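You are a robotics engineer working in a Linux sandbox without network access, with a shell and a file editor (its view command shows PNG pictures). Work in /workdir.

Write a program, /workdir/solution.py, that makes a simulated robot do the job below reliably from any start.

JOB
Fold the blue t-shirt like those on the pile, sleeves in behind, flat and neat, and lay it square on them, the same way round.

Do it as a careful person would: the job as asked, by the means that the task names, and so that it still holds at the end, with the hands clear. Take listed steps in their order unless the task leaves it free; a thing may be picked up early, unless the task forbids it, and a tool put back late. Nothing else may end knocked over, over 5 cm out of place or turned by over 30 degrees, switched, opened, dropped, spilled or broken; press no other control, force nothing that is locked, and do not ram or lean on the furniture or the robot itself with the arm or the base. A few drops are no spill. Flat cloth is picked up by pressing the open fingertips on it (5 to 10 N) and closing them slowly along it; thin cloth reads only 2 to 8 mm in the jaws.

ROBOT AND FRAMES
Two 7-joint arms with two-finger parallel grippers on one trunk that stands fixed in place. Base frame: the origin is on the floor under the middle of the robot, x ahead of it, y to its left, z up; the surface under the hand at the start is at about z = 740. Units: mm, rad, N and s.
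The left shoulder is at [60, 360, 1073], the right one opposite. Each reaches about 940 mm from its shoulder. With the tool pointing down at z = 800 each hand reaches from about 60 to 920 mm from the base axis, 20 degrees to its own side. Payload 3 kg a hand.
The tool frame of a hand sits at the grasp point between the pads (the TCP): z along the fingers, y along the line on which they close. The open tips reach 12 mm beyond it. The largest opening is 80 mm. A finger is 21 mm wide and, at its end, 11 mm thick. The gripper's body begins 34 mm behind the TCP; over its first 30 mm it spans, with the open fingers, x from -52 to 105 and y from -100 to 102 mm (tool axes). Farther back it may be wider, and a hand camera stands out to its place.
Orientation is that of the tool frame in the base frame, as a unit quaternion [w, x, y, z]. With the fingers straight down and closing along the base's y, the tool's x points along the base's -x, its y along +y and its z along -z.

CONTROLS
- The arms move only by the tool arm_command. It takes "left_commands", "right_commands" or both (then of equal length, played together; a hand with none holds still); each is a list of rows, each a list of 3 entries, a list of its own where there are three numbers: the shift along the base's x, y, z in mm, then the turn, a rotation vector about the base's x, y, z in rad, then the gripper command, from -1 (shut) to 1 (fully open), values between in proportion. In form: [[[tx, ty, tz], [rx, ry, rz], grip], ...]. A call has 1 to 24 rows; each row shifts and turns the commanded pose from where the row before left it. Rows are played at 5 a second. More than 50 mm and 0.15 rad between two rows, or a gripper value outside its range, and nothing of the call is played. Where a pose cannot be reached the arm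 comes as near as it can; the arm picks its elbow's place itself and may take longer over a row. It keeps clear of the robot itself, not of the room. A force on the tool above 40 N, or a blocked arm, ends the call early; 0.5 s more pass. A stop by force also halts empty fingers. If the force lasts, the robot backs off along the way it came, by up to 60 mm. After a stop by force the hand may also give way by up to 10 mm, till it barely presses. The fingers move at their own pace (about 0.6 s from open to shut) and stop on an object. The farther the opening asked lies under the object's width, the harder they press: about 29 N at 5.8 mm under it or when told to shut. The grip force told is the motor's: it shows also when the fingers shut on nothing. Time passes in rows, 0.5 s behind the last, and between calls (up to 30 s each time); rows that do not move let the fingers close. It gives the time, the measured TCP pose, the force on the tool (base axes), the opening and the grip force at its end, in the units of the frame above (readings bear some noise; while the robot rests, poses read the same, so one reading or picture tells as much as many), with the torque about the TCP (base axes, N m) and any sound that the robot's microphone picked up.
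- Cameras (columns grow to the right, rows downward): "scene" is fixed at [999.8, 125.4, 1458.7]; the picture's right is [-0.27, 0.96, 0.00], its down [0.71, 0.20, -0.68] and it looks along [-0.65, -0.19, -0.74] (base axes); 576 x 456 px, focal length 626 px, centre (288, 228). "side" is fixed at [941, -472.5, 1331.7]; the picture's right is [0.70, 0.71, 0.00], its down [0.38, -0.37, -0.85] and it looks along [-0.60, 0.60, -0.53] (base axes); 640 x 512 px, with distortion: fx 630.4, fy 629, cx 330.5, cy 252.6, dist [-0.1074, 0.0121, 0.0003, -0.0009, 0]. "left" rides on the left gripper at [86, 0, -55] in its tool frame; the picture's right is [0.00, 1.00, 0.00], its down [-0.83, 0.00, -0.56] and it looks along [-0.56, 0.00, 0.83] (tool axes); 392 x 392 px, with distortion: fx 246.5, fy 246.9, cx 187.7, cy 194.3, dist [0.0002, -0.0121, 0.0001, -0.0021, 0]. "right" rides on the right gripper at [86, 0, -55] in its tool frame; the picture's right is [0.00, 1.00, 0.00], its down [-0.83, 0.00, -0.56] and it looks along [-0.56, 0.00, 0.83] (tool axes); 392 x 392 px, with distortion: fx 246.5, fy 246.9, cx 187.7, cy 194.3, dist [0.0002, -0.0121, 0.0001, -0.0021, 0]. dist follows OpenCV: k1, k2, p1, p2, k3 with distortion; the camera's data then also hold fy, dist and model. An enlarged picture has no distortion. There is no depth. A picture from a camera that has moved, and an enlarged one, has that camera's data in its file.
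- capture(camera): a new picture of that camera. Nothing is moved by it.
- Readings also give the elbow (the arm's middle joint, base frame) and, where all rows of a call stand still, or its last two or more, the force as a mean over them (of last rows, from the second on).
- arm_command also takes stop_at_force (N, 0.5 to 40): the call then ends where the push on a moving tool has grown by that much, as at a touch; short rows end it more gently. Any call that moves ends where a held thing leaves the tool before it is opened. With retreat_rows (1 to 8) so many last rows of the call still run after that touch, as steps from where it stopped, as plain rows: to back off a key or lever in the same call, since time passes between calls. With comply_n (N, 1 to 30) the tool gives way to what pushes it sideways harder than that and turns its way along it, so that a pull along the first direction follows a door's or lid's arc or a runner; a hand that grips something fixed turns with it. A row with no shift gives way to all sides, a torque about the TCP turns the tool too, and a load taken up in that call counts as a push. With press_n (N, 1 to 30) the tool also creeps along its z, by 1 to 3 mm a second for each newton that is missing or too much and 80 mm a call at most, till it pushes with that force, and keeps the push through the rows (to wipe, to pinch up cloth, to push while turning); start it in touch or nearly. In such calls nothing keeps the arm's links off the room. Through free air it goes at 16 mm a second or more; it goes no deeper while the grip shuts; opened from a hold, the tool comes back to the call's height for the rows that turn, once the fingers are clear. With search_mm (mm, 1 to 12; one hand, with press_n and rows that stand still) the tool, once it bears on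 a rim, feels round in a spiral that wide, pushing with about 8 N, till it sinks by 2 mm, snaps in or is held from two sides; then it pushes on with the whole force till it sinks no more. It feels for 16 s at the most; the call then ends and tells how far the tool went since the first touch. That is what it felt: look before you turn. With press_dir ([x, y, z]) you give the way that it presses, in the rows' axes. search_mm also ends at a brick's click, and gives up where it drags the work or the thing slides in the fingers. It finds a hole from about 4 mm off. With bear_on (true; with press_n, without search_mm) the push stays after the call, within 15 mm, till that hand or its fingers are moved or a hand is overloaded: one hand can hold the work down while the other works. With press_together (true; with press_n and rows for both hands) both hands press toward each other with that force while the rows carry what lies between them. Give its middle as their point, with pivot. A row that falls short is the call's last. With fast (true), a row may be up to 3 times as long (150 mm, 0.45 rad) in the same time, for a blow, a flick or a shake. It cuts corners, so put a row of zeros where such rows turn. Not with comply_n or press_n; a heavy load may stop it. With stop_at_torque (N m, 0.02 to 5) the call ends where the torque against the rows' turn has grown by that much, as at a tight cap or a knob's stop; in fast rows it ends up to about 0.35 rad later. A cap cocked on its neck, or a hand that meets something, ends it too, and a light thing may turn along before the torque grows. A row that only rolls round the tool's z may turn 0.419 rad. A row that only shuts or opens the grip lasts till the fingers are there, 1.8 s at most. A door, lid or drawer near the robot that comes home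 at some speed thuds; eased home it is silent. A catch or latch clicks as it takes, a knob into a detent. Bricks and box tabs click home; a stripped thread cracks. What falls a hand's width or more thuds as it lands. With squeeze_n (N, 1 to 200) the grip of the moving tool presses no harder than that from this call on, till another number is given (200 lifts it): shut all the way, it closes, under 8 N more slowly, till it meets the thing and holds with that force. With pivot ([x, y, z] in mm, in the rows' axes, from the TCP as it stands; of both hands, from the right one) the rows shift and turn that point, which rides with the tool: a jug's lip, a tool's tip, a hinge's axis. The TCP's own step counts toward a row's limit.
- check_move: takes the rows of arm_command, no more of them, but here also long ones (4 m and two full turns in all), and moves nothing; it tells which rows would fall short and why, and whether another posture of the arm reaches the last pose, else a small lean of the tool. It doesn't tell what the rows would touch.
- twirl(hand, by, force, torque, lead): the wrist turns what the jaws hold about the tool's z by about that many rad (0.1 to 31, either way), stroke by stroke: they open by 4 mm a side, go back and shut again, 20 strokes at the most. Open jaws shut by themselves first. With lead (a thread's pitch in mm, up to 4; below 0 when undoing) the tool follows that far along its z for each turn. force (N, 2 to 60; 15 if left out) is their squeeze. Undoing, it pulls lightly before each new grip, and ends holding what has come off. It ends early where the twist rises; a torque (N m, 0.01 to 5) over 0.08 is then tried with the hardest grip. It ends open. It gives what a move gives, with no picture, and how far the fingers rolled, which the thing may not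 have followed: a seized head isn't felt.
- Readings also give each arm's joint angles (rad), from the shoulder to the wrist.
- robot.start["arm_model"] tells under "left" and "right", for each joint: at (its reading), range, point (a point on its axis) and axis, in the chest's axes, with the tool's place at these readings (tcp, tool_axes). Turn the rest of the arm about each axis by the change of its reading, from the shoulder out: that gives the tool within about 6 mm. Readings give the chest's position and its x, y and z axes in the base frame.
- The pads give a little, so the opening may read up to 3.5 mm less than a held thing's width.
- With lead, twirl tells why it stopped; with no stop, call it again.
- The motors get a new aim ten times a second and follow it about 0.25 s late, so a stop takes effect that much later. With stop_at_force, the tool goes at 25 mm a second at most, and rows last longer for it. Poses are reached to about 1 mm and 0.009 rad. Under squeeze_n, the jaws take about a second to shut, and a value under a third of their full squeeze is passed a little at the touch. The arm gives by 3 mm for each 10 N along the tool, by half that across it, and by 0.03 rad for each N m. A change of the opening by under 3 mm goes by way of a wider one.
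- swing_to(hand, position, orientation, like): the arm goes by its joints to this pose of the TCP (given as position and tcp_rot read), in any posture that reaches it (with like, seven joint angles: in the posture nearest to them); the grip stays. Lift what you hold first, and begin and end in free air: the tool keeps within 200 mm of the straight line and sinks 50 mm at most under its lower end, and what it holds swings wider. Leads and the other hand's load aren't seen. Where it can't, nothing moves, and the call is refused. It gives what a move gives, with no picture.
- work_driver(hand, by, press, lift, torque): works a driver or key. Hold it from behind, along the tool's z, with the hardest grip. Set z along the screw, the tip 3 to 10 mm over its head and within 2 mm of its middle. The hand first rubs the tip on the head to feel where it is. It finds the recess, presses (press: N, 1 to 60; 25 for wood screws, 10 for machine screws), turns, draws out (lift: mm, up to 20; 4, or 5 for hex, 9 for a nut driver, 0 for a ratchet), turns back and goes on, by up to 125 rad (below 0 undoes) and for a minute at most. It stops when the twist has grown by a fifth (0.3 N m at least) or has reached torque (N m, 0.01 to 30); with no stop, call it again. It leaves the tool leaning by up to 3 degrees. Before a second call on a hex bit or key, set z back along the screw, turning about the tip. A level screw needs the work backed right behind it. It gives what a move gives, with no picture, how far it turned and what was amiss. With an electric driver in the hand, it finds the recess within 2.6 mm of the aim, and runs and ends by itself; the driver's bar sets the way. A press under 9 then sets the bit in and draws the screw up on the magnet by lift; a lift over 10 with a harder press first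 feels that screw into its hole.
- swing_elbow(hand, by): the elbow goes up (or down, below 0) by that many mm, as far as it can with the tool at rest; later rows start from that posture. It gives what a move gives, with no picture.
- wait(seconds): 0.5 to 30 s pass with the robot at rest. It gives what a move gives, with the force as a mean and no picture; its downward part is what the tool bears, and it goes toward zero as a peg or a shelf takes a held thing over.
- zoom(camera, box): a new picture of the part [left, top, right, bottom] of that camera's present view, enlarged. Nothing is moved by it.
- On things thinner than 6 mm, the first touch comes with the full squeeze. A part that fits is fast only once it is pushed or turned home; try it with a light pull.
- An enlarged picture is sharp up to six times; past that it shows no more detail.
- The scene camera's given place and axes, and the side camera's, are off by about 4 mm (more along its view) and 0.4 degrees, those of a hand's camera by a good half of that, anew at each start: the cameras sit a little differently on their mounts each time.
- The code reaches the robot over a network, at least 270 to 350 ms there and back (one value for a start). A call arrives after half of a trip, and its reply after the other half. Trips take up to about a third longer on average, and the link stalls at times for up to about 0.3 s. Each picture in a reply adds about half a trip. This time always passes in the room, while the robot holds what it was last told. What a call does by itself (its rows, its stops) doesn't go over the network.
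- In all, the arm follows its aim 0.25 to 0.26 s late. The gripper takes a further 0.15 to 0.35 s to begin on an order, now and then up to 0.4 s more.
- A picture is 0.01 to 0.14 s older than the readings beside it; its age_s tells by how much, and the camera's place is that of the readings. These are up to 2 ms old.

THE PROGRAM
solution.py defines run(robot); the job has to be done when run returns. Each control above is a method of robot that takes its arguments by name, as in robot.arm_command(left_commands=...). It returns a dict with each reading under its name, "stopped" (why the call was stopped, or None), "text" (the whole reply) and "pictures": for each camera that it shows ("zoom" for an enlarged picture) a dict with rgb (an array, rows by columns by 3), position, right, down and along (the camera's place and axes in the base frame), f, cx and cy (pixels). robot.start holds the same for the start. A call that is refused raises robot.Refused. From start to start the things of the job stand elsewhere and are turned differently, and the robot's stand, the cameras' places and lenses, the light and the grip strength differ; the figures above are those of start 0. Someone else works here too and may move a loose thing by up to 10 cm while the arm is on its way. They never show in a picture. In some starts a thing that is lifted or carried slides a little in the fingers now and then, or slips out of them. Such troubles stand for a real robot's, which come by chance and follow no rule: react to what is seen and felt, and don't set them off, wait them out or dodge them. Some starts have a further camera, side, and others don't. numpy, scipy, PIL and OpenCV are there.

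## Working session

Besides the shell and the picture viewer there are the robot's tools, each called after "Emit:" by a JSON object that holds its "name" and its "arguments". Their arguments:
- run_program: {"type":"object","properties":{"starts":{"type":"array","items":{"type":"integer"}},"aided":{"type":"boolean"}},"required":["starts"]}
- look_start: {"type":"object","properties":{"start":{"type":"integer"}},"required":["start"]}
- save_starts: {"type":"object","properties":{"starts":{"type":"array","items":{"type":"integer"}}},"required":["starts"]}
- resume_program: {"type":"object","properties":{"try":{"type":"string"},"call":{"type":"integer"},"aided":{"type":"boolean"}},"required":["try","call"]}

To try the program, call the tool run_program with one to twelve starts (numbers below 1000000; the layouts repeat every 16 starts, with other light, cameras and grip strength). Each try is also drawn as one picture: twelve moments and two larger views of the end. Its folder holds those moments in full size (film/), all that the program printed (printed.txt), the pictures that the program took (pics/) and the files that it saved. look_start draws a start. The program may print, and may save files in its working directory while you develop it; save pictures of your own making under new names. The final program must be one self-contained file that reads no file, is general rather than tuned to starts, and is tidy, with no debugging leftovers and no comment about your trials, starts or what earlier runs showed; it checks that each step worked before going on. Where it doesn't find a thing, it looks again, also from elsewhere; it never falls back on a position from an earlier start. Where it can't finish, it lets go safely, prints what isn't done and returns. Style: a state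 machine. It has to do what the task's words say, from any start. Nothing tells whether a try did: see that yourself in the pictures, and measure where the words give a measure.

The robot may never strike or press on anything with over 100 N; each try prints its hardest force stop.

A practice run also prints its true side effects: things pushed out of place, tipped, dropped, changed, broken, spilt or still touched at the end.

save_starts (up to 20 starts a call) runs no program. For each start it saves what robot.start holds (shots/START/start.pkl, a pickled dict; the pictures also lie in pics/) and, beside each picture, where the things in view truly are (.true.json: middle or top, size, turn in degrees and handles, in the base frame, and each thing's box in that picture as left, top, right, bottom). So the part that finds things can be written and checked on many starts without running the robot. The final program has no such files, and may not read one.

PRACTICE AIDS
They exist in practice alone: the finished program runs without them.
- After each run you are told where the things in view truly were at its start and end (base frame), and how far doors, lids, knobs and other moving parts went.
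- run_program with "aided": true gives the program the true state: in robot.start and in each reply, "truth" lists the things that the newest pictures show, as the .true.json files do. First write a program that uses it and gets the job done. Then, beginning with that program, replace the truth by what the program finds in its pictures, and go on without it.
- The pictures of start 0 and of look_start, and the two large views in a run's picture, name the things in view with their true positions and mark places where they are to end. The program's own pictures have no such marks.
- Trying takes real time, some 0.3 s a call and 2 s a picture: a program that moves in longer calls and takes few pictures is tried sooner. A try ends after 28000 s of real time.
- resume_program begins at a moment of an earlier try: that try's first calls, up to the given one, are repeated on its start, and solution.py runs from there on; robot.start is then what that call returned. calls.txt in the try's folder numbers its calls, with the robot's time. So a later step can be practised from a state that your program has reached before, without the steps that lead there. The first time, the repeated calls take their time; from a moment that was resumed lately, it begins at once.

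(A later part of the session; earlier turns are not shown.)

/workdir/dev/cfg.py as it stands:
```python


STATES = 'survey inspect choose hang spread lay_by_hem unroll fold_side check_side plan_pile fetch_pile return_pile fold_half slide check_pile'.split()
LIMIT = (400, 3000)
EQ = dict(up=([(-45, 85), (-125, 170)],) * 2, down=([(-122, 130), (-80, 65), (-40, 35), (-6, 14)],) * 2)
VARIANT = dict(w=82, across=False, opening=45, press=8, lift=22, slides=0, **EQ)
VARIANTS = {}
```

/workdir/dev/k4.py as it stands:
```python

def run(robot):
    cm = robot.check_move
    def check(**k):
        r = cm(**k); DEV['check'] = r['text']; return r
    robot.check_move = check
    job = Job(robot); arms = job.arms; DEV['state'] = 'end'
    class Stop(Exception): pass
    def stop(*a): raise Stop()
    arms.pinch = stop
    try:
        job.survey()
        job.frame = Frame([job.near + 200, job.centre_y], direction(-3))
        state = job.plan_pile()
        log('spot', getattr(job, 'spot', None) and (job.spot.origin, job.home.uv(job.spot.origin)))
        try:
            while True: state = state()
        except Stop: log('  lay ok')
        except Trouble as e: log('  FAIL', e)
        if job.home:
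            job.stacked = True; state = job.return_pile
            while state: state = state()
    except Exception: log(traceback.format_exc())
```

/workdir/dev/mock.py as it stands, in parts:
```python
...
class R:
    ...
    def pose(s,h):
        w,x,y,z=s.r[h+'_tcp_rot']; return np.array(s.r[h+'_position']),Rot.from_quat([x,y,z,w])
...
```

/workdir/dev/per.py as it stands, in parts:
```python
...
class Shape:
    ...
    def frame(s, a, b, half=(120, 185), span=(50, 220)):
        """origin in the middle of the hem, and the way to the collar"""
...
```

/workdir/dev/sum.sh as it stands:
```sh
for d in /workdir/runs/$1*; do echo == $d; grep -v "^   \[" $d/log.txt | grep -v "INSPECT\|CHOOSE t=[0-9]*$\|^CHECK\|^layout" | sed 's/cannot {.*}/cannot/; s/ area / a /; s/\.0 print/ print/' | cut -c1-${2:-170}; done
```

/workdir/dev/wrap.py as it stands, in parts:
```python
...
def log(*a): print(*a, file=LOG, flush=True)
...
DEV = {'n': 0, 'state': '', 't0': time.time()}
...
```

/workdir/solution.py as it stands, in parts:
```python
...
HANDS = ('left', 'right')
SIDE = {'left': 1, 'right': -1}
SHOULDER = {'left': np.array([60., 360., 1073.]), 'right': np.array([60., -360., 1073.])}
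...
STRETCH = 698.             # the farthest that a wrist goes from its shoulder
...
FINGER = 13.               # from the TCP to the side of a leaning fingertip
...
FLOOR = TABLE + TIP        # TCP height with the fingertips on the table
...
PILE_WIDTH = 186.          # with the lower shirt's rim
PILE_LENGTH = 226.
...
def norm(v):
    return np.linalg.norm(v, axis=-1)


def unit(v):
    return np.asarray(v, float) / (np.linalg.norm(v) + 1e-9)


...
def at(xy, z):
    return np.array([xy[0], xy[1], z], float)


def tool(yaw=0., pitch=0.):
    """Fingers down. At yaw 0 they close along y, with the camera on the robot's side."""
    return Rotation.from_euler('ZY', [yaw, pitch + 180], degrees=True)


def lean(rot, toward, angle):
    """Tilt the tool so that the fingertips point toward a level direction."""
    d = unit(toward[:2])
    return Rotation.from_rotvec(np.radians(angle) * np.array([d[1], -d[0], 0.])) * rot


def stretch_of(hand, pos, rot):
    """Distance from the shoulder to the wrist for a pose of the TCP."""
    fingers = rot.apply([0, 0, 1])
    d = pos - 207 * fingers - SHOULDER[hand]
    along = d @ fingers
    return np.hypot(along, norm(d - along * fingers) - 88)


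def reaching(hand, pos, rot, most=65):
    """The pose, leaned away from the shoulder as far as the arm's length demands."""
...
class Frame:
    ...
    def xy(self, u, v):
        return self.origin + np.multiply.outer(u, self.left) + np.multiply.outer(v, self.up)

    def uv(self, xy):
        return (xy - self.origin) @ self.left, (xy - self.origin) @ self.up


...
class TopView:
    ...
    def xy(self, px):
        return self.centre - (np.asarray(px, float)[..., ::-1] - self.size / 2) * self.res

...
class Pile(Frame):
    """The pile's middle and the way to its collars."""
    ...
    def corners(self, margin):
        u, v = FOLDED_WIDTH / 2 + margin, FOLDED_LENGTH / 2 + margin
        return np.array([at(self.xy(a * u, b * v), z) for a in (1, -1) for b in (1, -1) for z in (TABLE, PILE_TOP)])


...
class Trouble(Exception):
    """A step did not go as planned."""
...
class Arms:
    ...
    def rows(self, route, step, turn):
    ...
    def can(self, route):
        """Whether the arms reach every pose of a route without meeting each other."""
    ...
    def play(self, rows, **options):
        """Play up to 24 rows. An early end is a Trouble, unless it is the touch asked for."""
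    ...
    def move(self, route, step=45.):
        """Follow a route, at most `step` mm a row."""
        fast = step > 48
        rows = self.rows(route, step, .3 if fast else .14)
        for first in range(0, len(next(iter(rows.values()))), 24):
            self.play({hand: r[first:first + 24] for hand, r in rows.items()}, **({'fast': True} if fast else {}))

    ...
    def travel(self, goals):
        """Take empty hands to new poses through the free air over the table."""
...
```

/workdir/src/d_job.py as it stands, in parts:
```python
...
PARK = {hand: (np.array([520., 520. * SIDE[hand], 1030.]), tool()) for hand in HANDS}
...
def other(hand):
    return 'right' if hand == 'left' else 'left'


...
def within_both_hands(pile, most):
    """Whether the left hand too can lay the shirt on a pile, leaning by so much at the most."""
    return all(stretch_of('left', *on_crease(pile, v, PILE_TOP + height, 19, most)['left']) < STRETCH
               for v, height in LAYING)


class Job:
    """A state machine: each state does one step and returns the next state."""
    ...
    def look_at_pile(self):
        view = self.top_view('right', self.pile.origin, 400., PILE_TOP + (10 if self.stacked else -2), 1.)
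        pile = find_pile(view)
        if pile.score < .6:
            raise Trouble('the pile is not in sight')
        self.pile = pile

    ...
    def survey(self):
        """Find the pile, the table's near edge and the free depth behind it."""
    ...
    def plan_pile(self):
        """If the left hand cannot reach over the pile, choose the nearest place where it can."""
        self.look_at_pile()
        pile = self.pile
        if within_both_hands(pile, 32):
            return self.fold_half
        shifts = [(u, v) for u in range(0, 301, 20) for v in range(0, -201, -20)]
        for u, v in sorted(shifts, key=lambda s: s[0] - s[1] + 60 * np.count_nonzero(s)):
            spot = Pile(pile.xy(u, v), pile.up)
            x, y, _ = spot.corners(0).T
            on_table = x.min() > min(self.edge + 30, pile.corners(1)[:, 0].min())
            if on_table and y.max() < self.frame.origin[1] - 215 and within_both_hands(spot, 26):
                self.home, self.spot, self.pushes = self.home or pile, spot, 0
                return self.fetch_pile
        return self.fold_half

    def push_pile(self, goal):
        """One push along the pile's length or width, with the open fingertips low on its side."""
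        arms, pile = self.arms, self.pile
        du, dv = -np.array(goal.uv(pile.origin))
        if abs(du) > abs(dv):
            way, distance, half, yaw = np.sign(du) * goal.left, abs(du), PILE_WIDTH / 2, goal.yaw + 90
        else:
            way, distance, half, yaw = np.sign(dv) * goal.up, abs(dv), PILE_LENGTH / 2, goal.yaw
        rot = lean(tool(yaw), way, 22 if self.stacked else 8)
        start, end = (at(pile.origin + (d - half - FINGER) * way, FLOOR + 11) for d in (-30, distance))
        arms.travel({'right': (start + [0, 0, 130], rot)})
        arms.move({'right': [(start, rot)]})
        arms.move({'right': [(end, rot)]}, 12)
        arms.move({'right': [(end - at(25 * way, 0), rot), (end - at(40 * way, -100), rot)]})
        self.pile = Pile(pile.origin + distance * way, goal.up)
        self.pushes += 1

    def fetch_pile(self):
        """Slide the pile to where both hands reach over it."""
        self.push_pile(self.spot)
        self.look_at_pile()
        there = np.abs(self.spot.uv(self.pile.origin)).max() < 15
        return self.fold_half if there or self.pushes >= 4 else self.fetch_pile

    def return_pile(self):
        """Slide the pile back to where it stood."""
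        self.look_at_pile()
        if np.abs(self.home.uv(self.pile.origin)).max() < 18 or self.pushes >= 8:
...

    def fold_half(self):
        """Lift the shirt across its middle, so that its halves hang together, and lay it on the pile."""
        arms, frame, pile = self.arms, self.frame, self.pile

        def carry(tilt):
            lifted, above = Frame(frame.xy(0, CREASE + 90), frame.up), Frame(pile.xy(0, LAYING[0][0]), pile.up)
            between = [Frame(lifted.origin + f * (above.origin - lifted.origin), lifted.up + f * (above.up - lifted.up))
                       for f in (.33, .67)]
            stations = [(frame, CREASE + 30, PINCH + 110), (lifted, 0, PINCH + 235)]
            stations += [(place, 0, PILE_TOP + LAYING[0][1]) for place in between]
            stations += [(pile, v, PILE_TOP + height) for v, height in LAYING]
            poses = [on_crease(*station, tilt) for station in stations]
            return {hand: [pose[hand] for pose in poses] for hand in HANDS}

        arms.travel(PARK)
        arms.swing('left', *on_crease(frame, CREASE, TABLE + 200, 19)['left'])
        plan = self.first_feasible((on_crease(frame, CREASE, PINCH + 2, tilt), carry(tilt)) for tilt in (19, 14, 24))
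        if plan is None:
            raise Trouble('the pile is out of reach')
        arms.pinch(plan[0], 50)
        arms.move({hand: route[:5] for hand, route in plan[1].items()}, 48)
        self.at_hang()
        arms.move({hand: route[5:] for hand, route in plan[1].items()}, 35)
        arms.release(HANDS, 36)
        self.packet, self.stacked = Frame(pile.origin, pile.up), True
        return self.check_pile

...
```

View /workdir/pics/m.jpg

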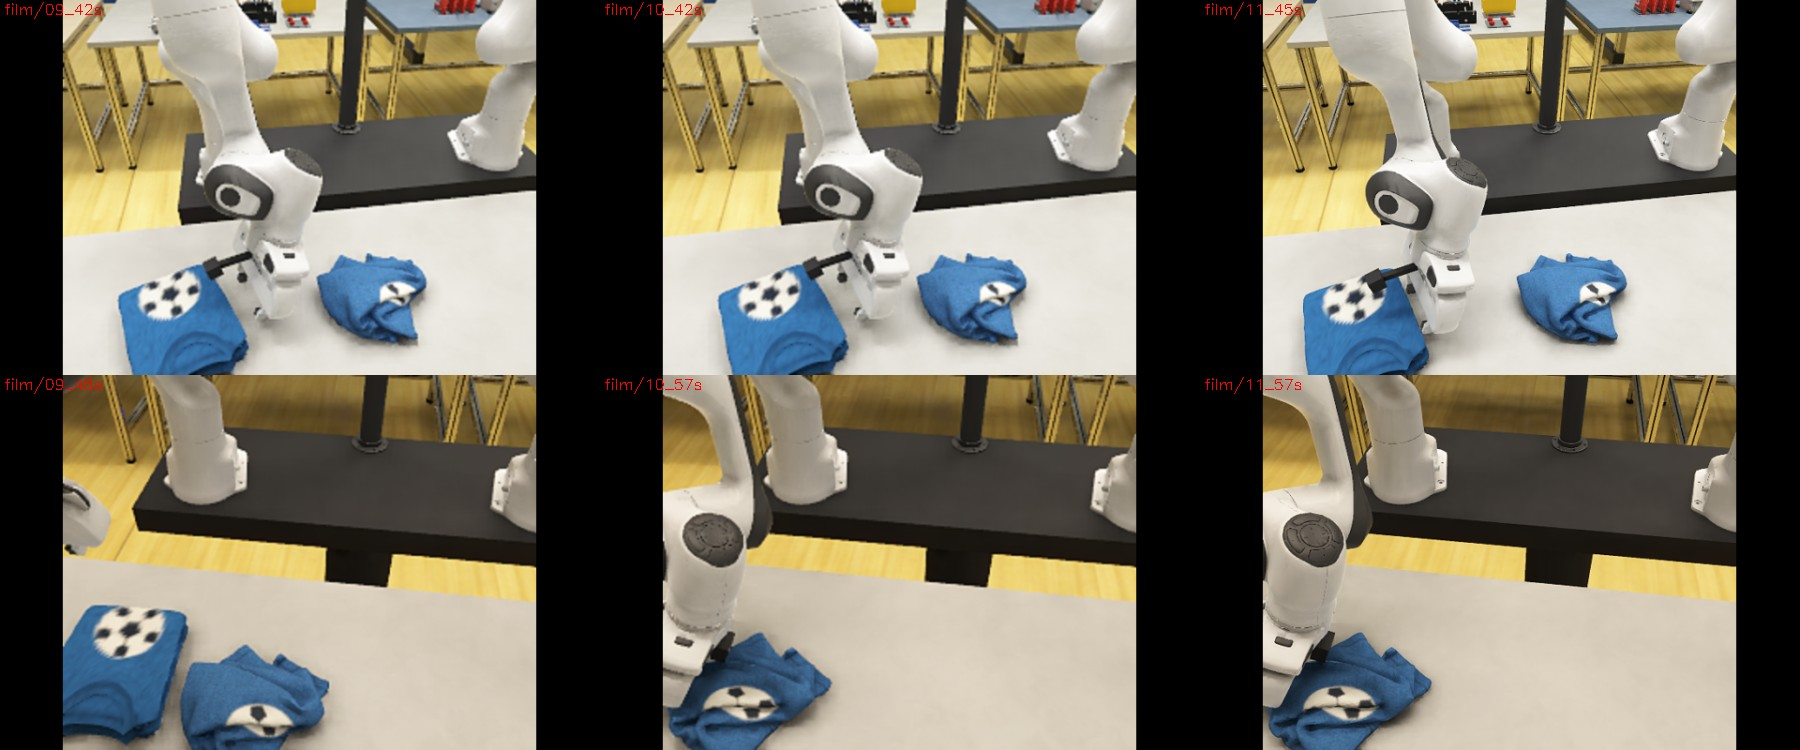

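```bash
cd /workdir; python3 - <<'E'
s=open('src/d_job.py').read()
a=s.index("        shifts = [(u, v) for u in range(0, 301"); b=s.index("    def fetch_pile(self")
new='''        shifts = [(u, v) for u in range(0, 301, 20) for v in range(0, -201, -20)]
        shifts.sort(key=lambda s: s[0] - s[1] + 60 * np.count_nonzero(s))
        for most in (26, 34, 42):
            for u, v in shifts:
                spot = Pile(pile.xy(u, v), pile.up)
                x, y, _ = spot.corners(0).T
                on_table = x.min() > min(self.edge + 15, pile.corners(1)[:, 0].min())
                if on_table and y.max() < self.frame.origin[1] - 200 and within_both_hands(spot, most):
                    self.home, self.spot, self.pushes = self.home or pile, spot, 0
                    return self.fetch_pile
        return self.fold_half

    def push_pile(self, goal):
        """One push along the pile's length or width, with the open fingertips low on its side."""
        arms, pile = self.arms, self.pile
        du, dv = -np.array(goal.uv(pile.origin))
        across = abs(du) > abs(dv)
        way, distance = (np.sign(du) * goal.left, abs(du)) if across else (np.sign(dv) * goal.up, abs(dv))
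        behind = FINGER + (PILE_WIDTH if across else PILE_LENGTH) / 2
        stroke = [at(pile.origin + (d - behind) * way, FLOOR + dz)
                  for d, dz in ((-30, 130), (-30, 6), (distance, 6), (distance - 25, 6), (distance - 40, 110))]
        for hand in sorted(HANDS, key=lambda h: abs(norm(stroke[0][:2] - SHOULDER[h][:2]) - 580)):
            rot = lean(tool(goal.yaw - 90 * across * SIDE[hand]), way, VARIANT['lean'] if self.stacked else 6)
            poses = [(pos, rot) for pos in stroke]
            if all(stretch_of(hand, *pose) < STRETCH for pose in poses):
                arms.travel({hand: poses[0], other(hand): PARK[other(hand)]})
                if arms.can({hand: poses}):
                    break
        else:
            raise Trouble('the pile is out of reach')
        arms.move({hand: poses[1:2]})
        arms.move({hand: poses[2:3]}, 12)
        arms.move({hand: poses[3:]})
        self.pile = Pile(pile.origin + distance * way, goal.up)
        self.pushes += 1

'''
s=s[:a]+new+s[b:]
open('src/d_job.py','w').write(s)
E
sed -i "s/slides=0,/slides=0, lean=18,/" dev/cfg.py
cat src/*.py dev/cfg.py dev/wrap.py dev/k4.py > solution.py; python3 -m py_compile solution.py
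```

```text
(no output)
```

Emit:
{"name": "run_program", "arguments": {"starts": [0,2,9,4,8,13,1,10], "aided": true}}

```text
start 0: the program ran to its end; ended at 65 s after 41 calls; force stops 1, the hardest at 40 N; side effects: tee pile was pushed out of place; picture: runs/020_start0/film.png
truly, at the start (base frame, mm): blue t-shirt middle [639.0, -4.0, 762.0]; folded blue t-shirt middle [638.0, -418.0, 771.0], turned -99.0 degrees; folded blue t-shirt middle [647.0, -421.0, 750.0], turned -101.0 degrees
truly, at the end (base frame, mm): blue t-shirt middle [639.0, -4.0, 762.0]; folded blue t-shirt middle [563.0, -404.0, 771.0], turned -100.0 degrees; folded blue t-shirt middle [569.0, -415.0, 750.0], turned -100.0 degrees

start 2: the program ran to its end; ended at 62 s after 35 calls; force stops 0; side effects: none; picture: runs/020_start2/film.png
truly, at the start (base frame, mm): blue t-shirt middle [655.0, 26.0, 762.0]; folded blue t-shirt middle [634.0, -333.0, 771.0], turned -112.0 degrees; folded blue t-shirt middle [643.0, -329.0, 750.0], turned -115.0 degrees
truly, at the end (base frame, mm): blue t-shirt middle [655.0, 26.0, 762.0]; folded blue t-shirt middle [623.0, -333.0, 771.0], turned -111.0 degrees; folded blue t-shirt middle [630.0, -329.0, 750.0], turned -114.0 degrees

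start 9: the program ran to its end; ended at 60 s after 35 calls; force stops 0; side effects: none; picture: runs/020_start9/film.png
truly, at the start (base frame, mm): blue t-shirt middle [489.0, -112.0, 762.0]; folded blue t-shirt middle [536.0, -556.0, 771.0], turned -73.0 degrees; folded blue t-shirt middle [545.0, -545.0, 750.0], turned -76.0 degrees
truly, at the end (base frame, mm): blue t-shirt middle [489.0, -112.0, 762.0]; folded blue t-shirt middle [536.0, -552.0, 771.0], turned -76.0 degrees; folded blue t-shirt middle [547.0, -548.0, 750.0], turned -76.0 degrees

start 4: the program ran to its end; ended at 61 s after 35 calls; force stops 0; side effects: none; picture: runs/020_start4/film.png
truly, at the start (base frame, mm): blue t-shirt middle [582.0, -12.0, 762.0]; folded blue t-shirt middle [650.0, -462.0, 771.0], turned -79.0 degrees; folded blue t-shirt middle [661.0, -450.0, 750.0], turned -82.0 degrees
truly, at the end (base frame, mm): blue t-shirt middle [582.0, -12.0, 762.0]; folded blue t-shirt middle [655.0, -459.0, 771.0], turned -82.0 degrees; folded blue t-shirt middle [667.0, -454.0, 750.0], turned -83.0 degrees

start 8: the program ran to its end; ended at 28 s after 18 calls; force stops 0; side effects: none; picture: runs/020_start8/film.png
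truly, at the start (base frame, mm): blue t-shirt middle [600.0, -12.0, 762.0]; folded blue t-shirt middle [691.0, -393.0, 771.0], turned -71.0 degrees; folded blue t-shirt middle [700.0, -383.0, 750.0], turned -74.0 degrees
truly, at the end (base frame, mm): blue t-shirt middle [600.0, -12.0, 762.0]; folded blue t-shirt middle [691.0, -393.0, 771.0], turned -71.0 degrees; folded blue t-shirt middle [700.0, -383.0, 750.0], turned -74.0 degrees

start 13: the program ran to its end; ended at 60 s after 35 calls; force stops 0; side effects: none; picture: runs/020_start13/film.png
truly, at the start (base frame, mm): blue t-shirt middle [696.0, -36.0, 762.0]; folded blue t-shirt middle [608.0, -470.0, 771.0], turned -83.0 degrees; folded blue t-shirt middle [620.0, -461.0, 750.0], turned -86.0 degrees
truly, at the end (base frame, mm): blue t-shirt middle [696.0, -36.0, 762.0]; folded blue t-shirt middle [612.0, -466.0, 771.0], turned -86.0 degrees; folded blue t-shirt middle [625.0, -464.0, 750.0], turned -86.0 degrees

start 1: the program ran to its end; ended at 59 s after 35 calls; force stops 0; side effects: none; picture: runs/020_start1/film.png
truly, at the start (base frame, mm): blue t-shirt middle [641.0, -51.0, 762.0]; folded blue t-shirt middle [528.0, -537.0, 771.0], turned -82.0 degrees; folded blue t-shirt middle [539.0, -526.0, 750.0], turned -84.0 degrees
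truly, at the end (base frame, mm): blue t-shirt middle [641.0, -51.0, 762.0]; folded blue t-shirt middle [531.0, -533.0, 771.0], turned -85.0 degrees; folded blue t-shirt middle [543.0, -531.0, 750.0], turned -85.0 degrees

start 10: the program ran to its end; ended at 40 s after 25 calls; force stops 0; side effects: tee pile was pushed out of place; picture: runs/020_start10/film.png
truly, at the start (base frame, mm): blue t-shirt middle [495.0, -181.0, 762.0]; folded blue t-shirt middle [456.0, -452.0, 771.0], turned -107.0 degrees; folded blue t-shirt middle [465.0, -451.0, 750.0], turned -110.0 degrees; grey returns bin middle [940.0, 170.0, 787.0], turned -2.0 degrees
truly, at the end (base frame, mm): blue t-shirt middle [495.0, -181.0, 762.0]; folded blue t-shirt middle [389.0, -432.0, 771.0], turned -105.0 degrees; folded blue t-shirt middle [398.0, -431.0, 750.0], turned -108.0 degrees
```

```bash
cd /workdir; for k in 0 8 10; do echo == $k; sed 's/cannot {.*}/cannot/' runs/020_start$k/log.txt | cut -c1-250 | tail -n +6 | grep -v "^    \|^  File"; done; echo; sed 's/cannot {.*}/cannot/' runs/020_start2/log.txt | cut -c1-250 | tail -n 16
```

```text
== 0
PLAN_PILE t=9
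   [12.8 r2] n=7  r:[ 681 -421 1056] e=[-0.5 -0.9 -0.5] w=79.8 F=[0.0, -0.1, -0.1] q=[ 0.   0.5 -0.2  1.3  0.   1.7 -0.1] l:[ 520  519 1026] e=[-0.1 -0.8 -3.5] w=80.0 F=[0.0, 0.3, -1.0] q=[-0.1 -0.1 -0.2  2.3 -0.   0.9 -0.3]
   pile [ 632.5 -420.3] -8.8 0.79 true [([638.0, -418.0, 771.0], -9.0), ([647.0, -421.0, 750.0], -11.0)]
spot (array([ 568.7, -309.3]), (np.float64(99.99999980000001), np.float64(-79.99999983999996)))
FETCH_PILE t=13
   [16.6 r3] n=6  r:[ 613 -557  881] e=[ 1.4 -2.3 -0.7] w=79.8 F=[0.6, -0.7, -0.4] q=[-0.4  0.4  0.   2.1  0.1  0.7 -1.9] l:[ 518  522 1026] e=[-2.2  2.2 -4.2] w=80.0 F=[-0.2, 0.3, -0.7] q=[-0.1 -0.1 -0.2  2.3 -0.   0.9 -0.3]
   [18.3 r1] n=3  r:[ 612 -555  759] e=[ 0.1 -0.4  1. ] w=79.8 F=[0.4, -0.4, -0.5] q=[-0.4  0.7  0.   2.   0.2  0.5 -1.9]
   [21.3 r3] n=11  r:[ 631 -426  758] e=[-0.3  0.1  0. ] w=79.8 F=[0.9, -0.1, -0.5] q=[-0.2  0.6  0.   2.1  0.2  0.4 -1.7]
   [22.9 r1] n=4  r:[ 625 -466  861] e=[-0.9 -0.4 -1. ] w=79.8 F=[-0.9, 0.5, -0.6] q=[-0.2  0.4  0.   2.1  0.1  0.6 -1.7]
   [25.7 r2] n=6  r:[ 699 -320 1059] e=[0.6 1.3 2.3] w=79.8 F=[-1.0, -0.3, 0.6] q=[ 0.2  0.6 -0.2  1.2  0.1  1.7 -0. ] l:[ 518  520 1026] e=[-1.6  0.4 -3.5] w=80.0 F=[0.5, 0.2, 0.9] q=[-0.1 -0.1 -0.2  2.3 -0.   0.9 -0.3]
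   pile [ 649.2 -326.7] -7.4 0.79 true [([654.0, -325.0, 771.0], -7.0), ([664.0, -332.0, 750.0], -8.0)]
FETCH_PILE t=26
   [28.3 r2] n=4  r:[ 804 -345  884] e=[0.8 5.2 1.8] w=79.8 F=[0.9, -0.1, 0.4] q=[ 0.1  0.9 -0.2  1.1  0.2  1.2  0.1] l:[ 518  520 1026] e=[-1.5  0.3 -3.8] w=80.0 F=[0.2, 0.8, -0.4] q=[-0.1 -0.1 -0.2  2.3 -0.   0.9 -0.3]
   [30.2 r1] n=3  r:[ 804 -348  758] e=[ 1.   2.1 -0.5] w=79.8 F=[0.6, -0.4, -1.4] q=[ 0.1  1.1 -0.2  1.1  0.2  1.   0.1]
   [33.0 r4] n=10  r:[ 692 -333  760] e=[-0.1  0.7  1.8] w=79.8 F=[0.3, 0.5, -0.1] q=[ 0.2  0.8 -0.2  1.8  0.2  0.7  0. ]
   [34.6 r1] n=4  r:[ 732 -340  860] e=[-0.4 -0.8 -1.9] w=79.8 F=[-0.9, -0.3, -0.7] q=[ 0.2  0.7 -0.2  1.6  0.2  1.   0.1]
   [37.0 r2] n=4  r:[ 618 -318 1055] e=[-1.1 -4.1 -1.4] w=79.8 F=[-0.2, 0.4, 0.0] q=[ 0.2  0.3 -0.2  1.7  0.1  1.6  0. ] l:[ 518  522 1026] e=[-1.9  1.5 -3.7] w=80.0 F=[-1.2, 0.3, -0.2] q=[-0.1 -0.1 -0.2  2.3 -0.   0.9 -0.3]
   pile [ 559.4 -313.7] -9.0 0.79 true [([564.0, -311.0, 771.0], -9.0), ([572.0, -320.0, 750.0], -9.0)]
FOLD_HALF t=37
   [39.4 r2] n=4  l:[ 518  522 1026] e=[-1.7  1.8 -4.5] w=80.0 F=[0.6, -0.1, -0.5] q=[-0.1 -0.1 -0.2  2.3 -0.   0.9 -0.3] r:[ 520 -518 1029] e=[ 0.2  1.7 -1.2] w=79.8 F=[0.5, 0.8, -0.4] q=[ 0.1 -0.1 -0.4  2.3 -0.1  0.9 -0.3]
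   SWING left [627.8  66.2 940. ] 42.1 [ 0.2  0.4  0.2  1.9  0.4  0.7 -1.5] None
  lay ok
RETURN_PILE t=42
   [44.8 r1] n=7  r:[ 608 -312 1057] e=[-2.5  1.9  0.3] w=79.8 F=[-0.1, 0.5, -0.4] q=[ 0.3  0.3 -0.2  1.7  0.1  1.6  0. ] l:[ 518  520 1032] e=[-2.2 -0.5  1.9] w=80.0 F=[0.4, 0.7, -0.4] q=[-0.1 -0.1 -0.2  2.3 -0.   0.9 -0.3]
   pile [ 558.9 -313.3] -9.1 0.72 true [([564.0, -311.0, 771.0], -9.0), ([572.0, -320.0, 750.0], -9.0)]
   [47.7 r2] n=6  r:[ 578 -179  884] e=[-1.2  0.   2.4] w=79.8 F=[-0.5, -0.7, 0.7] q=[ 0.4  0.4 -0.   2.1 -0.3  0.9 -0.8] l:[ 517  519 1032] e=[-2.7 -1.3  1.8] w=80.0 F=[-0.4, 0.0, -0.1] q=[-0.1 -0.1 -0.2  2.3 -0.   0.9 -0.3]
   [49.3 r1] n=3  r:[ 579 -180  761] e=[-0.3 -0.7  2.9] w=79.8 F=[0.0, 0.5, 0.9] q=[ 0.4  0.6 -0.   2.  -0.4  0.7 -0.7]
   [52.4 r3] n=11  r:[ 560 -301  758] e=[-0.1  0.7  0.2] w=79.8 F=[0.6, -0.4, 0.2] q=[ 0.3  0.5 -0.1  2.2 -0.5  0.5 -0.8]
   [54.0 r1] n=4  r:[ 567 -262  864] e=[0.3 0.8 1.8] w=79.8 F=[-0.3, -0.4, -0.5] q=[ 0.3  0.3 -0.1  2.2 -0.4  0.8 -0.9]
RETURN_PILE t=54
   [55.9 r2] n=6  r:[ 598 -406 1058] e=[2.1 0.9 1.4] w=79.8 F=[-0.5, 1.1, -0.3] q=[ 0.2  0.2 -0.3  1.8  0.   1.5 -0.1] l:[ 518  519 1031] e=[-2.4 -1.   1.4] w=80.0 F=[0.3, 0.0, 0.3] q=[-0.1 -0.1 -0.2  2.3 -0.   0.9 -0.3]
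   pile [ 546.8 -406.3] -11.9 0.72 true [([552.0, -404.0, 771.0], -12.0), ([559.0, -414.0, 750.0], -12.0)]
   [60.0 r2] n=4  r:[ 394 -382  882] e=[1.3 0.7 0.1] w=79.8 F=[-0.1, 0.4, -0.1] q=[ 0.  -0.2 -0.4  3.  -1.   0.   0.9] l:[ 518  519 1032] e=[-2.4 -1.4  1.6] w=80.0 F=[-0.3, -0.4, -0.2] q=[-0.1 -0.1 -0.2  2.3 -0.   0.9 -0.3]
   [63.2 r2] n=3  r:[ 393 -381  759] e=[0.1 1.2 1.2] w=79.8 F=[-0.3, 0.8, 0.2] q=[-1.1  0.5  0.7  2.7 -2.3  0.3  2. ]
   [65.1 r2] n=10 stopped in row 6 (right hand): the force on the tool passed its limit at 40 N (the reading r:[ 441 -391  759] e=[0. 0. 0.] w=79.8 F=[-0.1, -0.6, 0.0] q=[-1.1  0.6  0.8  2.6 -2.2  0.3  1.8]
Traceback (most recent call last):
<run_path>.Trouble: stopped in row 6 (right hand): the force on the tool passed its limit at 40 N (the readings are from after the stop); the commanded pose is now the measured one

== 8
PLAN_PILE t=10
   [15.0 r3] n=7  r:[ 714 -388 1059] e=[-0.7 -0.8 -0.3] w=79.9 F=[-0.8, 0.2, -0.2] q=[ 0.   0.6 -0.1  1.2  0.   1.7 -0.1] l:[ 520  519 1030] e=[-0.1 -1.2 -0.5] w=80.1 F=[0.1, -0.2, -0.2] q=[-0.2 -0.1 -0.2  2.3 -0.   0.9 -0.3]
   pile [ 680.7 -389.4] 18.7 0.81 true [([691.0, -393.0, 771.0], 19.0), ([700.0, -383.0, 750.0], 16.0)]
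spot (array([ 548.1, -434.3]), (np.float64(1.667530673773354e-14), np.float64(-139.99999972)))
FETCH_PILE t=15
  FAIL the pile is out of reach
RETURN_PILE t=15
   [17.7 r2] n=2  r:[ 706 -390 1060] e=[ 0.5 -0.6 -1.4] w=79.9 F=[1.0, -0.7, 0.3] q=[ 0.   0.6 -0.1  1.3  0.   1.6 -0.1] l:[ 520  519 1030] e=[ 0.  -1.  -0.3] w=80.1 F=[0.7, 0.7, 0.1] q=[-0.2 -0.1 -0.2  2.3 -0.   0.9 -0.3]
   pile [ 679.1 -389.4] 18.6 0.75 true [([691.0, -393.0, 771.0], 19.0), ([700.0, -383.0, 750.0], 16.0)]
   [20.8 r2] n=6  r:[ 623 -506  978] e=[-0.3 -0.1 -1.8] w=79.9 F=[-0.5, -0.7, -0.2] q=[-0.3  0.2 -0.   2.1  0.4  0.9 -1.7]
   [24.7 r3] n=9  r:[ 616 -278  980] e=[-0.  -1.7  0.1] w=79.9 F=[-0.3, 0.2, 0.4] q=[ 0.2  0.1  0.   2.2 -0.4  0.8  1.5]
   [27.9 r2] n=5  l:[ 520  518 1030] e=[-0.4 -1.7  0.3] w=80.1 F=[-0.4, -0.7, 0.4] q=[-0.2 -0.1 -0.2  2.3 -0.   0.9 -0.3] r:[ 522 -521 1030] e=[ 2.2 -0.9  0.5] w=79.9 F=[-0.5, -0.2, 0.8] q=[-0.  -0.1 -0.3  2.3 -0.   0.9 -0.3]
== 10
PLAN_PILE t=11
   [14.7 r2] n=4  r:[ 502 -447 1060] e=[0.4 1.5 2.7] w=80.2 F=[0.4, -0.7, -0.5] q=[-0.2 -0.   0.   2.1 -0.1  1.5 -0.1] l:[ 522  520 1030] e=[ 1.5  0.2 -0.4] w=80.0 F=[0.4, 0.0, 0.1] q=[ 0.  -0.1 -0.3  2.3 -0.1  0.9 -0.3]
   pile [ 451.4 -450.5] -17.6 0.84 true [([456.0, -452.0, 771.0], -17.0), ([465.0, -451.0, 750.0], -20.0)]
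spot (array([ 394.2, -432.3]), (np.float64(-5.818886398522627e-15), np.float64(-59.99999987999998)))
FETCH_PILE t=15
   [17.3 r2] n=4  r:[ 600 -496  883] e=[0.3 1.9 1.1] w=80.2 F=[0.0, -0.4, -0.2] q=[-0.2  0.3 -0.   2.1  0.   0.8  0. ] l:[ 522  520 1029] e=[ 1.7  0.3 -0.6] w=80.0 F=[-0.2, -0.4, -0.3] q=[ 0.  -0.1 -0.3  2.3 -0.1  0.9 -0.3]
   [19.9 r1] n=3  r:[ 600 -498  758] e=[ 0.1 -0.6 -0.1] w=80.2 F=[0.8, 0.3, 0.7] q=[-0.2  0.6 -0.   2.1  0.1  0.6  0. ]
   [22.4 r3] n=8  r:[ 514 -471  759] e=[-0.4 -0.2  0.9] w=80.2 F=[-0.3, 0.6, 0.3] q=[-0.2  0.5 -0.   2.4  0.1  0.4  0. ]
   [24.1 r1] n=4  r:[ 552 -484  862] e=[-0.5 -1.8  0.3] w=80.2 F=[0.0, -0.3, -0.8] q=[-0.2  0.3 -0.1  2.3  0.   0.7  0. ]
   [26.5 r2] n=4  r:[ 446 -432 1058] e=[0.4 0.  0.8] w=80.2 F=[0.8, -0.2, 0.8] q=[-0.1 -0.2 -0.   2.3 -0.1  1.4 -0.1] l:[ 521  520 1029] e=[ 1.3  0.2 -0.6] w=80.0 F=[-0.1, 0.7, 0.3] q=[ 0.  -0.1 -0.3  2.3 -0.1  0.9 -0.3]
   pile [ 384.2 -430.6] -15.2 0.84 true [([389.0, -432.0, 771.0], -15.0), ([398.0, -431.0, 750.0], -18.0)]
FOLD_HALF t=26
   [28.9 r1] n=3  l:[ 521  520 1029] e=[ 1.2  0.3 -0.6] w=80.0 F=[0.5, -0.3, -0.2] q=[ 0.  -0.1 -0.3  2.3 -0.1  0.9 -0.3] r:[ 520 -518 1032] e=[0.3 1.5 1.8] w=80.2 F=[0.4, 0.6, 0.3] q=[-0.2 -0.1 -0.1  2.3 -0.   0.9 -0.3]
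   SWING left [511.4  66.2 940. ] 31.6 [ 0.4  0.1  0.1  2.3  0.5  0.6 -1.5] None
  lay ok
RETURN_PILE t=32
   [34.4 r2] n=7  r:[ 436 -430 1057] e=[0.5 0.1 0.6] w=80.2 F=[-0.4, 0.7, 1.3] q=[-0.1 -0.2 -0.   2.3 -0.1  1.4 -0.1] l:[ 521  520 1030] e=[ 0.9 -0.2  0.5] w=80.0 F=[-0.3, 0.2, 0.2] q=[-0.1 -0.1 -0.2  2.3 -0.   0.9 -0.3]
   pile [ 383.7 -430.6] -15.2 0.78 true [([389.0, -432.0, 771.0], -15.0), ([398.0, -431.0, 750.0], -18.0)]
   [39.8 r4] n=4  r:[ 316 -402  951] e=[0. 0. 0.] w=80.2 F=[0.7, -0.2, 0.0] q=[ 0.7 -1.3 -1.   3.  -1.1  1.3  0.8] l:[ 521  520 1031] e=[0. 0. 0.] w=80.0 F=[-0.7, -0.3, -0.3] q=[-0.1 -0.1 -0.2  2.3 -0.   0.9 -0.3] right hand out of reach, approached 
   SWING right [ 235.  -383.4  882. ] 39.8 [ 0.7 -1.3 -1.   3.  -1.1  1.3  0.8] None
Traceback (most recent call last):
<run_path>.Trouble: it found no way there; nothing moved


   [29.0 r1] n=4  l:[ 520  524 1031] e=[0.5 3.5 0.7] w=79.7 F=[0.4, 0.4, -0.1] q=[-0.1 -0.1 -0.2  2.3 -0.   0.9 -0.3] r:[ 518 -512 1024] e=[-1.5  7.9 -5.8] w=80.0 F=[-0.1, -0.7, 0.6] q=[-0.1 -0.1 -0.2  2.4 -0.   0.9 -0.3]
   SWING left [576.1 124.5 940. ] 32.0 [ 0.1  0.2  0.3  2.2  0.4  0.7 -1.6] None
  lay ok
RETURN_PILE t=32
   [35.4 r2] n=7  r:[ 574 -290 1055] e=[-1.9 -1.4 -2.2] w=80.0 F=[0.0, 0.4, -0.3] q=[ 0.1  0.2 -0.   1.9  0.   1.5  0.1] l:[ 521  518 1029] e=[ 1.2 -1.7 -1.2] w=79.7 F=[0.3, 0.4, 0.2] q=[-0.3 -0.1 -0.1  2.3 -0.   0.9 -0.3]
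   pile [ 524.  -288.8] -20.0 0.71 true [([532.0, -291.0, 771.0], -20.0), ([540.0, -287.0, 750.0], -23.0)]
   [39.7 r3] n=9  l:[ 387 -233  880] e=[ 7.8 -3.7 -1.7] w=79.7 F=[0.1, -0.2, -0.9] q=[ 0.6  0.6  0.5  1.8 -0.8  0.6  1.3] r:[ 521 -520 1033] e=[0.8 0.3 2.6] w=80.0 F=[-0.3, 0.2, -0.2] q=[-0.1 -0.1 -0.2  2.3 -0.   0.9 -0.3]
   [41.6 r1] n=3  l:[ 384 -230  761] e=[ 3.9 -0.1  2.6] w=79.7 F=[-0.8, 0.5, 0.2] q=[ 0.7  0.8  0.3  1.8 -1.   0.5  1.5]
   [45.7 r5] n=12  l:[ 511 -283  760] e=[0.2 0.  2.1] w=79.7 F=[0.1, 0.1, 0.0] q=[ 0.7  1.1  0.4  1.2 -0.8  0.7  1.1]
   [47.3 r2] n=4  l:[ 474 -268  860] e=[ 0.1  0.6 -1.6] w=79.7 F=[-0.1, -0.2, 0.2] q=[ 0.6  0.8  0.5  1.5 -0.8  0.7  1.1]
RETURN_PILE t=47
   [51.0 r2] n=10  r:[ 676 -330 1058] e=[-2.7  1.   1.5] w=80.0 F=[-0.3, -0.2, 0.1] q=[ 0.1  0.5 -0.1  1.4  0.1  1.7  0. ] l:[ 523  516 1027] e=[ 3.  -4.1 -2.7] w=79.7 F=[0.1, -0.1, 0.8] q=[-0.5 -0.1  0.2  2.3  0.   0.9 -0.3]
   pile [ 615.7 -330.6] -20.8 0.72 true [([623.0, -333.0, 771.0], -21.0), ([630.0, -329.0, 750.0], -24.0)]
   [53.9 r1] n=5  r:[ 521 -421  981] e=[-2.3  0.9  0.8] w=80.0 F=[0.6, 0.6, 0.5] q=[ 0.  -0.2 -0.2  2.6  0.3  0.6 -1.2]
   [58.0 r2] n=9  r:[ 592 -200  983] e=[-1.8  2.3  2.6] w=80.0 F=[-0.3, 0.5, 0.3] q=[-0.   0.2  0.4  2.1 -0.4  1.   2. ]
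   [61.5 r2] n=6  l:[ 523  518 1027] e=[ 3.1 -1.7 -2.7] w=79.7 F=[-0.4, 0.0, 0.9] q=[-0.5 -0.1  0.2  2.3  0.   0.9 -0.4] r:[ 518 -516 1034] e=[-2.   3.5  4.3] w=80.0 F=[0.3, 0.1, -0.5] q=[-0.3 -0.1 -0.1  2.3 -0.   1.  -0.3]
```

```bash
cd /workdir; python3 - <<'E'
s=open('src/d_job.py').read()
a=s.index("        shifts = [(u, v) for u in range(0, 301"); b=s.index("    def fold_half(self")
new='''        for most, nearer in ((26, 0), (36, 0), (26, 160), (42, 160)):
            shifts = [(u, -v) for u in range(0, 301, 20) for v in range(0, nearer + 1, 20)]
            for u, v in sorted(shifts, key=lambda s: s[0] - s[1] + 60 * np.count_nonzero(s)):
                spot = Pile(pile.xy(u, v), pile.up)
                x, y, _ = spot.corners(0).T
                on_table = x.min() > min(self.edge + 15, pile.corners(1)[:, 0].min())
                if on_table and y.max() < self.frame.origin[1] - 200 and within_both_hands(spot, most):
                    self.home, self.spot, self.pushes = self.home or pile, spot, 0
                    return self.fetch_pile
        return self.fold_half

    def push_pile(self, goal, across):
        """One push along the pile's width or length, with the open fingertips low on its side."""
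        arms, pile = self.arms, self.pile
        axis = goal.left if across else goal.up
        shift = axis * ((goal.origin - pile.origin) @ axis)
        way, distance = unit(shift), norm(shift)
        behind = FINGER + (PILE_WIDTH if across else PILE_LENGTH) / 2
        stroke = [at(pile.origin + (d - behind) * way, FLOOR + dz) for d, dz in ((-25, 130), (-25, VARIANT['dz']), (distance, VARIANT['dz']))]
        self.pushes += 1
        for hand in sorted(HANDS, key=lambda h: abs(norm(stroke[0][:2] - SHOULDER[h][:2]) - 600)):
            rot = lean(tool(goal.yaw - 90 * across * SIDE[hand]), way, VARIANT['lean'] if self.stacked else 6)
            poses = [reaching(hand, pos, rot, 8) for pos in stroke]
            if all(stretch_of(hand, *pose) < STRETCH for pose in poses):
                arms.travel({hand: poses[0], other(hand): PARK[other(hand)]})
                if arms.can({hand: poses}):
                    break
        else:
            raise Trouble('the pile is out of reach')
        arms.move({hand: poses[1:2]})
        arms.play(arms.rows({hand: poses[2:]}, 20, .1), stop_at_force=8)
        pos, rot = arms.pose[hand]
        arms.move({hand: [(pos - at(25 * way, 0), rot), (pos - at(40 * way, -100), rot)]})
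        self.pile = Pile(pos[:2] + behind * way, goal.up)

    def fetch_pile(self):
        """Slide the pile to where both hands reach over it."""
        u, v = np.abs(self.spot.uv(self.pile.origin))
        if max(u, v) < 18 or self.pushes >= 5:
            return self.fold_half
        self.push_pile(self.spot, across=u >= 18)
        self.look_at_pile()
        return self.fetch_pile

    def return_pile(self):
        """Slide the pile back to where it stood."""
        self.look_at_pile()
        u, v = np.abs(self.home.uv(self.pile.origin))
        if max(u, v) < 22 or self.pushes >= 10:
            return self.finish
        self.push_pile(self.home, across=v < 22)
        return self.return_pile

'''
s=s[:a]+new+s[b:]
open('src/d_job.py','w').write(s)
E
sed -i "s/lean=18,/lean=15, dz=6,/" dev/cfg.py
cat > dev/k5.py <<'E'

def run(robot):
    job = Job(robot); arms = job.arms; DEV['state'] = 'end'
    try:
        job.survey(); job.look_at_pile(); home = job.pile; job.pushes = 0
        spot = Pile(home.xy(110, 0), home.up)
        for ln, dz in ((22, 11), (22, 6), (15, 6), (15, 6), (10, 6), (15, 28)):
            VARIANT.update(lean=ln, dz=6); job.stacked = False; job.push_pile(spot, True)
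            VARIANT.update(lean=ln, dz=dz); job.stacked = True; log('CASE', ln, dz); job.push_pile(home, True)
        job.stacked = False; job.look_at_pile()
    except Exception: log(traceback.format_exc())
E
cat src/*.py dev/cfg.py dev/wrap.py dev/k5.py > solution.py; python3 -m py_compile solution.py
```

```text
(no output)
```

Emit:
{"name": "run_program", "arguments": {"starts": [9,4,13,1], "aided": true}}

```text
start 9: the program ran to its end; ended at 50 s after 29 calls; force stops 1, the hardest at 40 N; side effects: tee pile was pushed out of place; picture: runs/021_start9/film.png
truly, at the start (base frame, mm): blue t-shirt middle [489.0, -112.0, 762.0]; folded blue t-shirt middle [536.0, -556.0, 771.0], turned -73.0 degrees; folded blue t-shirt middle [545.0, -545.0, 750.0], turned -76.0 degrees
truly, at the end (base frame, mm): blue t-shirt middle [489.0, -112.0, 762.0]; folded blue t-shirt middle [514.0, -447.0, 750.0], turned -71.0 degrees; folded blue t-shirt middle [503.0, -451.0, 771.0], turned -71.0 degrees

start 4: the program ran to its end; ended at 162 s after 73 calls; force stops 0; side effects: tee pile was pushed out of place; picture: runs/021_start4/film.png
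truly, at the start (base frame, mm): blue t-shirt middle [582.0, -12.0, 762.0]; folded blue t-shirt middle [650.0, -462.0, 771.0], turned -79.0 degrees; folded blue t-shirt middle [661.0, -450.0, 750.0], turned -82.0 degrees
truly, at the end (base frame, mm): blue t-shirt middle [582.0, -12.0, 762.0]; folded blue t-shirt middle [680.0, -454.0, 771.0], turned -83.0 degrees; folded blue t-shirt middle [675.0, -367.0, 750.0], turned -80.0 degrees

start 13: the program ran to its end; ended at 167 s after 73 calls; force stops 0; side effects: tee pile was pushed out of place; picture: runs/021_start13/film.png
truly, at the start (base frame, mm): blue t-shirt middle [696.0, -36.0, 762.0]; folded blue t-shirt middle [608.0, -470.0, 771.0], turned -83.0 degrees; folded blue t-shirt middle [620.0, -461.0, 750.0], turned -86.0 degrees
truly, at the end (base frame, mm): blue t-shirt middle [696.0, -36.0, 762.0]; folded blue t-shirt middle [636.0, -463.0, 771.0], turned -87.0 degrees; folded blue t-shirt middle [638.0, -382.0, 750.0], turned -83.0 degrees

start 1: the program ran to its end; ended at 156 s after 73 calls; force stops 0; side effects: tee pile was pushed out of place; picture: runs/021_start1/film.png
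truly, at the start (base frame, mm): blue t-shirt middle [641.0, -51.0, 762.0]; folded blue t-shirt middle [528.0, -537.0, 771.0], turned -82.0 degrees; folded blue t-shirt middle [539.0, -526.0, 750.0], turned -84.0 degrees
truly, at the end (base frame, mm): blue t-shirt middle [641.0, -51.0, 762.0]; folded blue t-shirt middle [545.0, -534.0, 771.0], turned -85.0 degrees; folded blue t-shirt middle [545.0, -453.0, 750.0], turned -82.0 degrees
```

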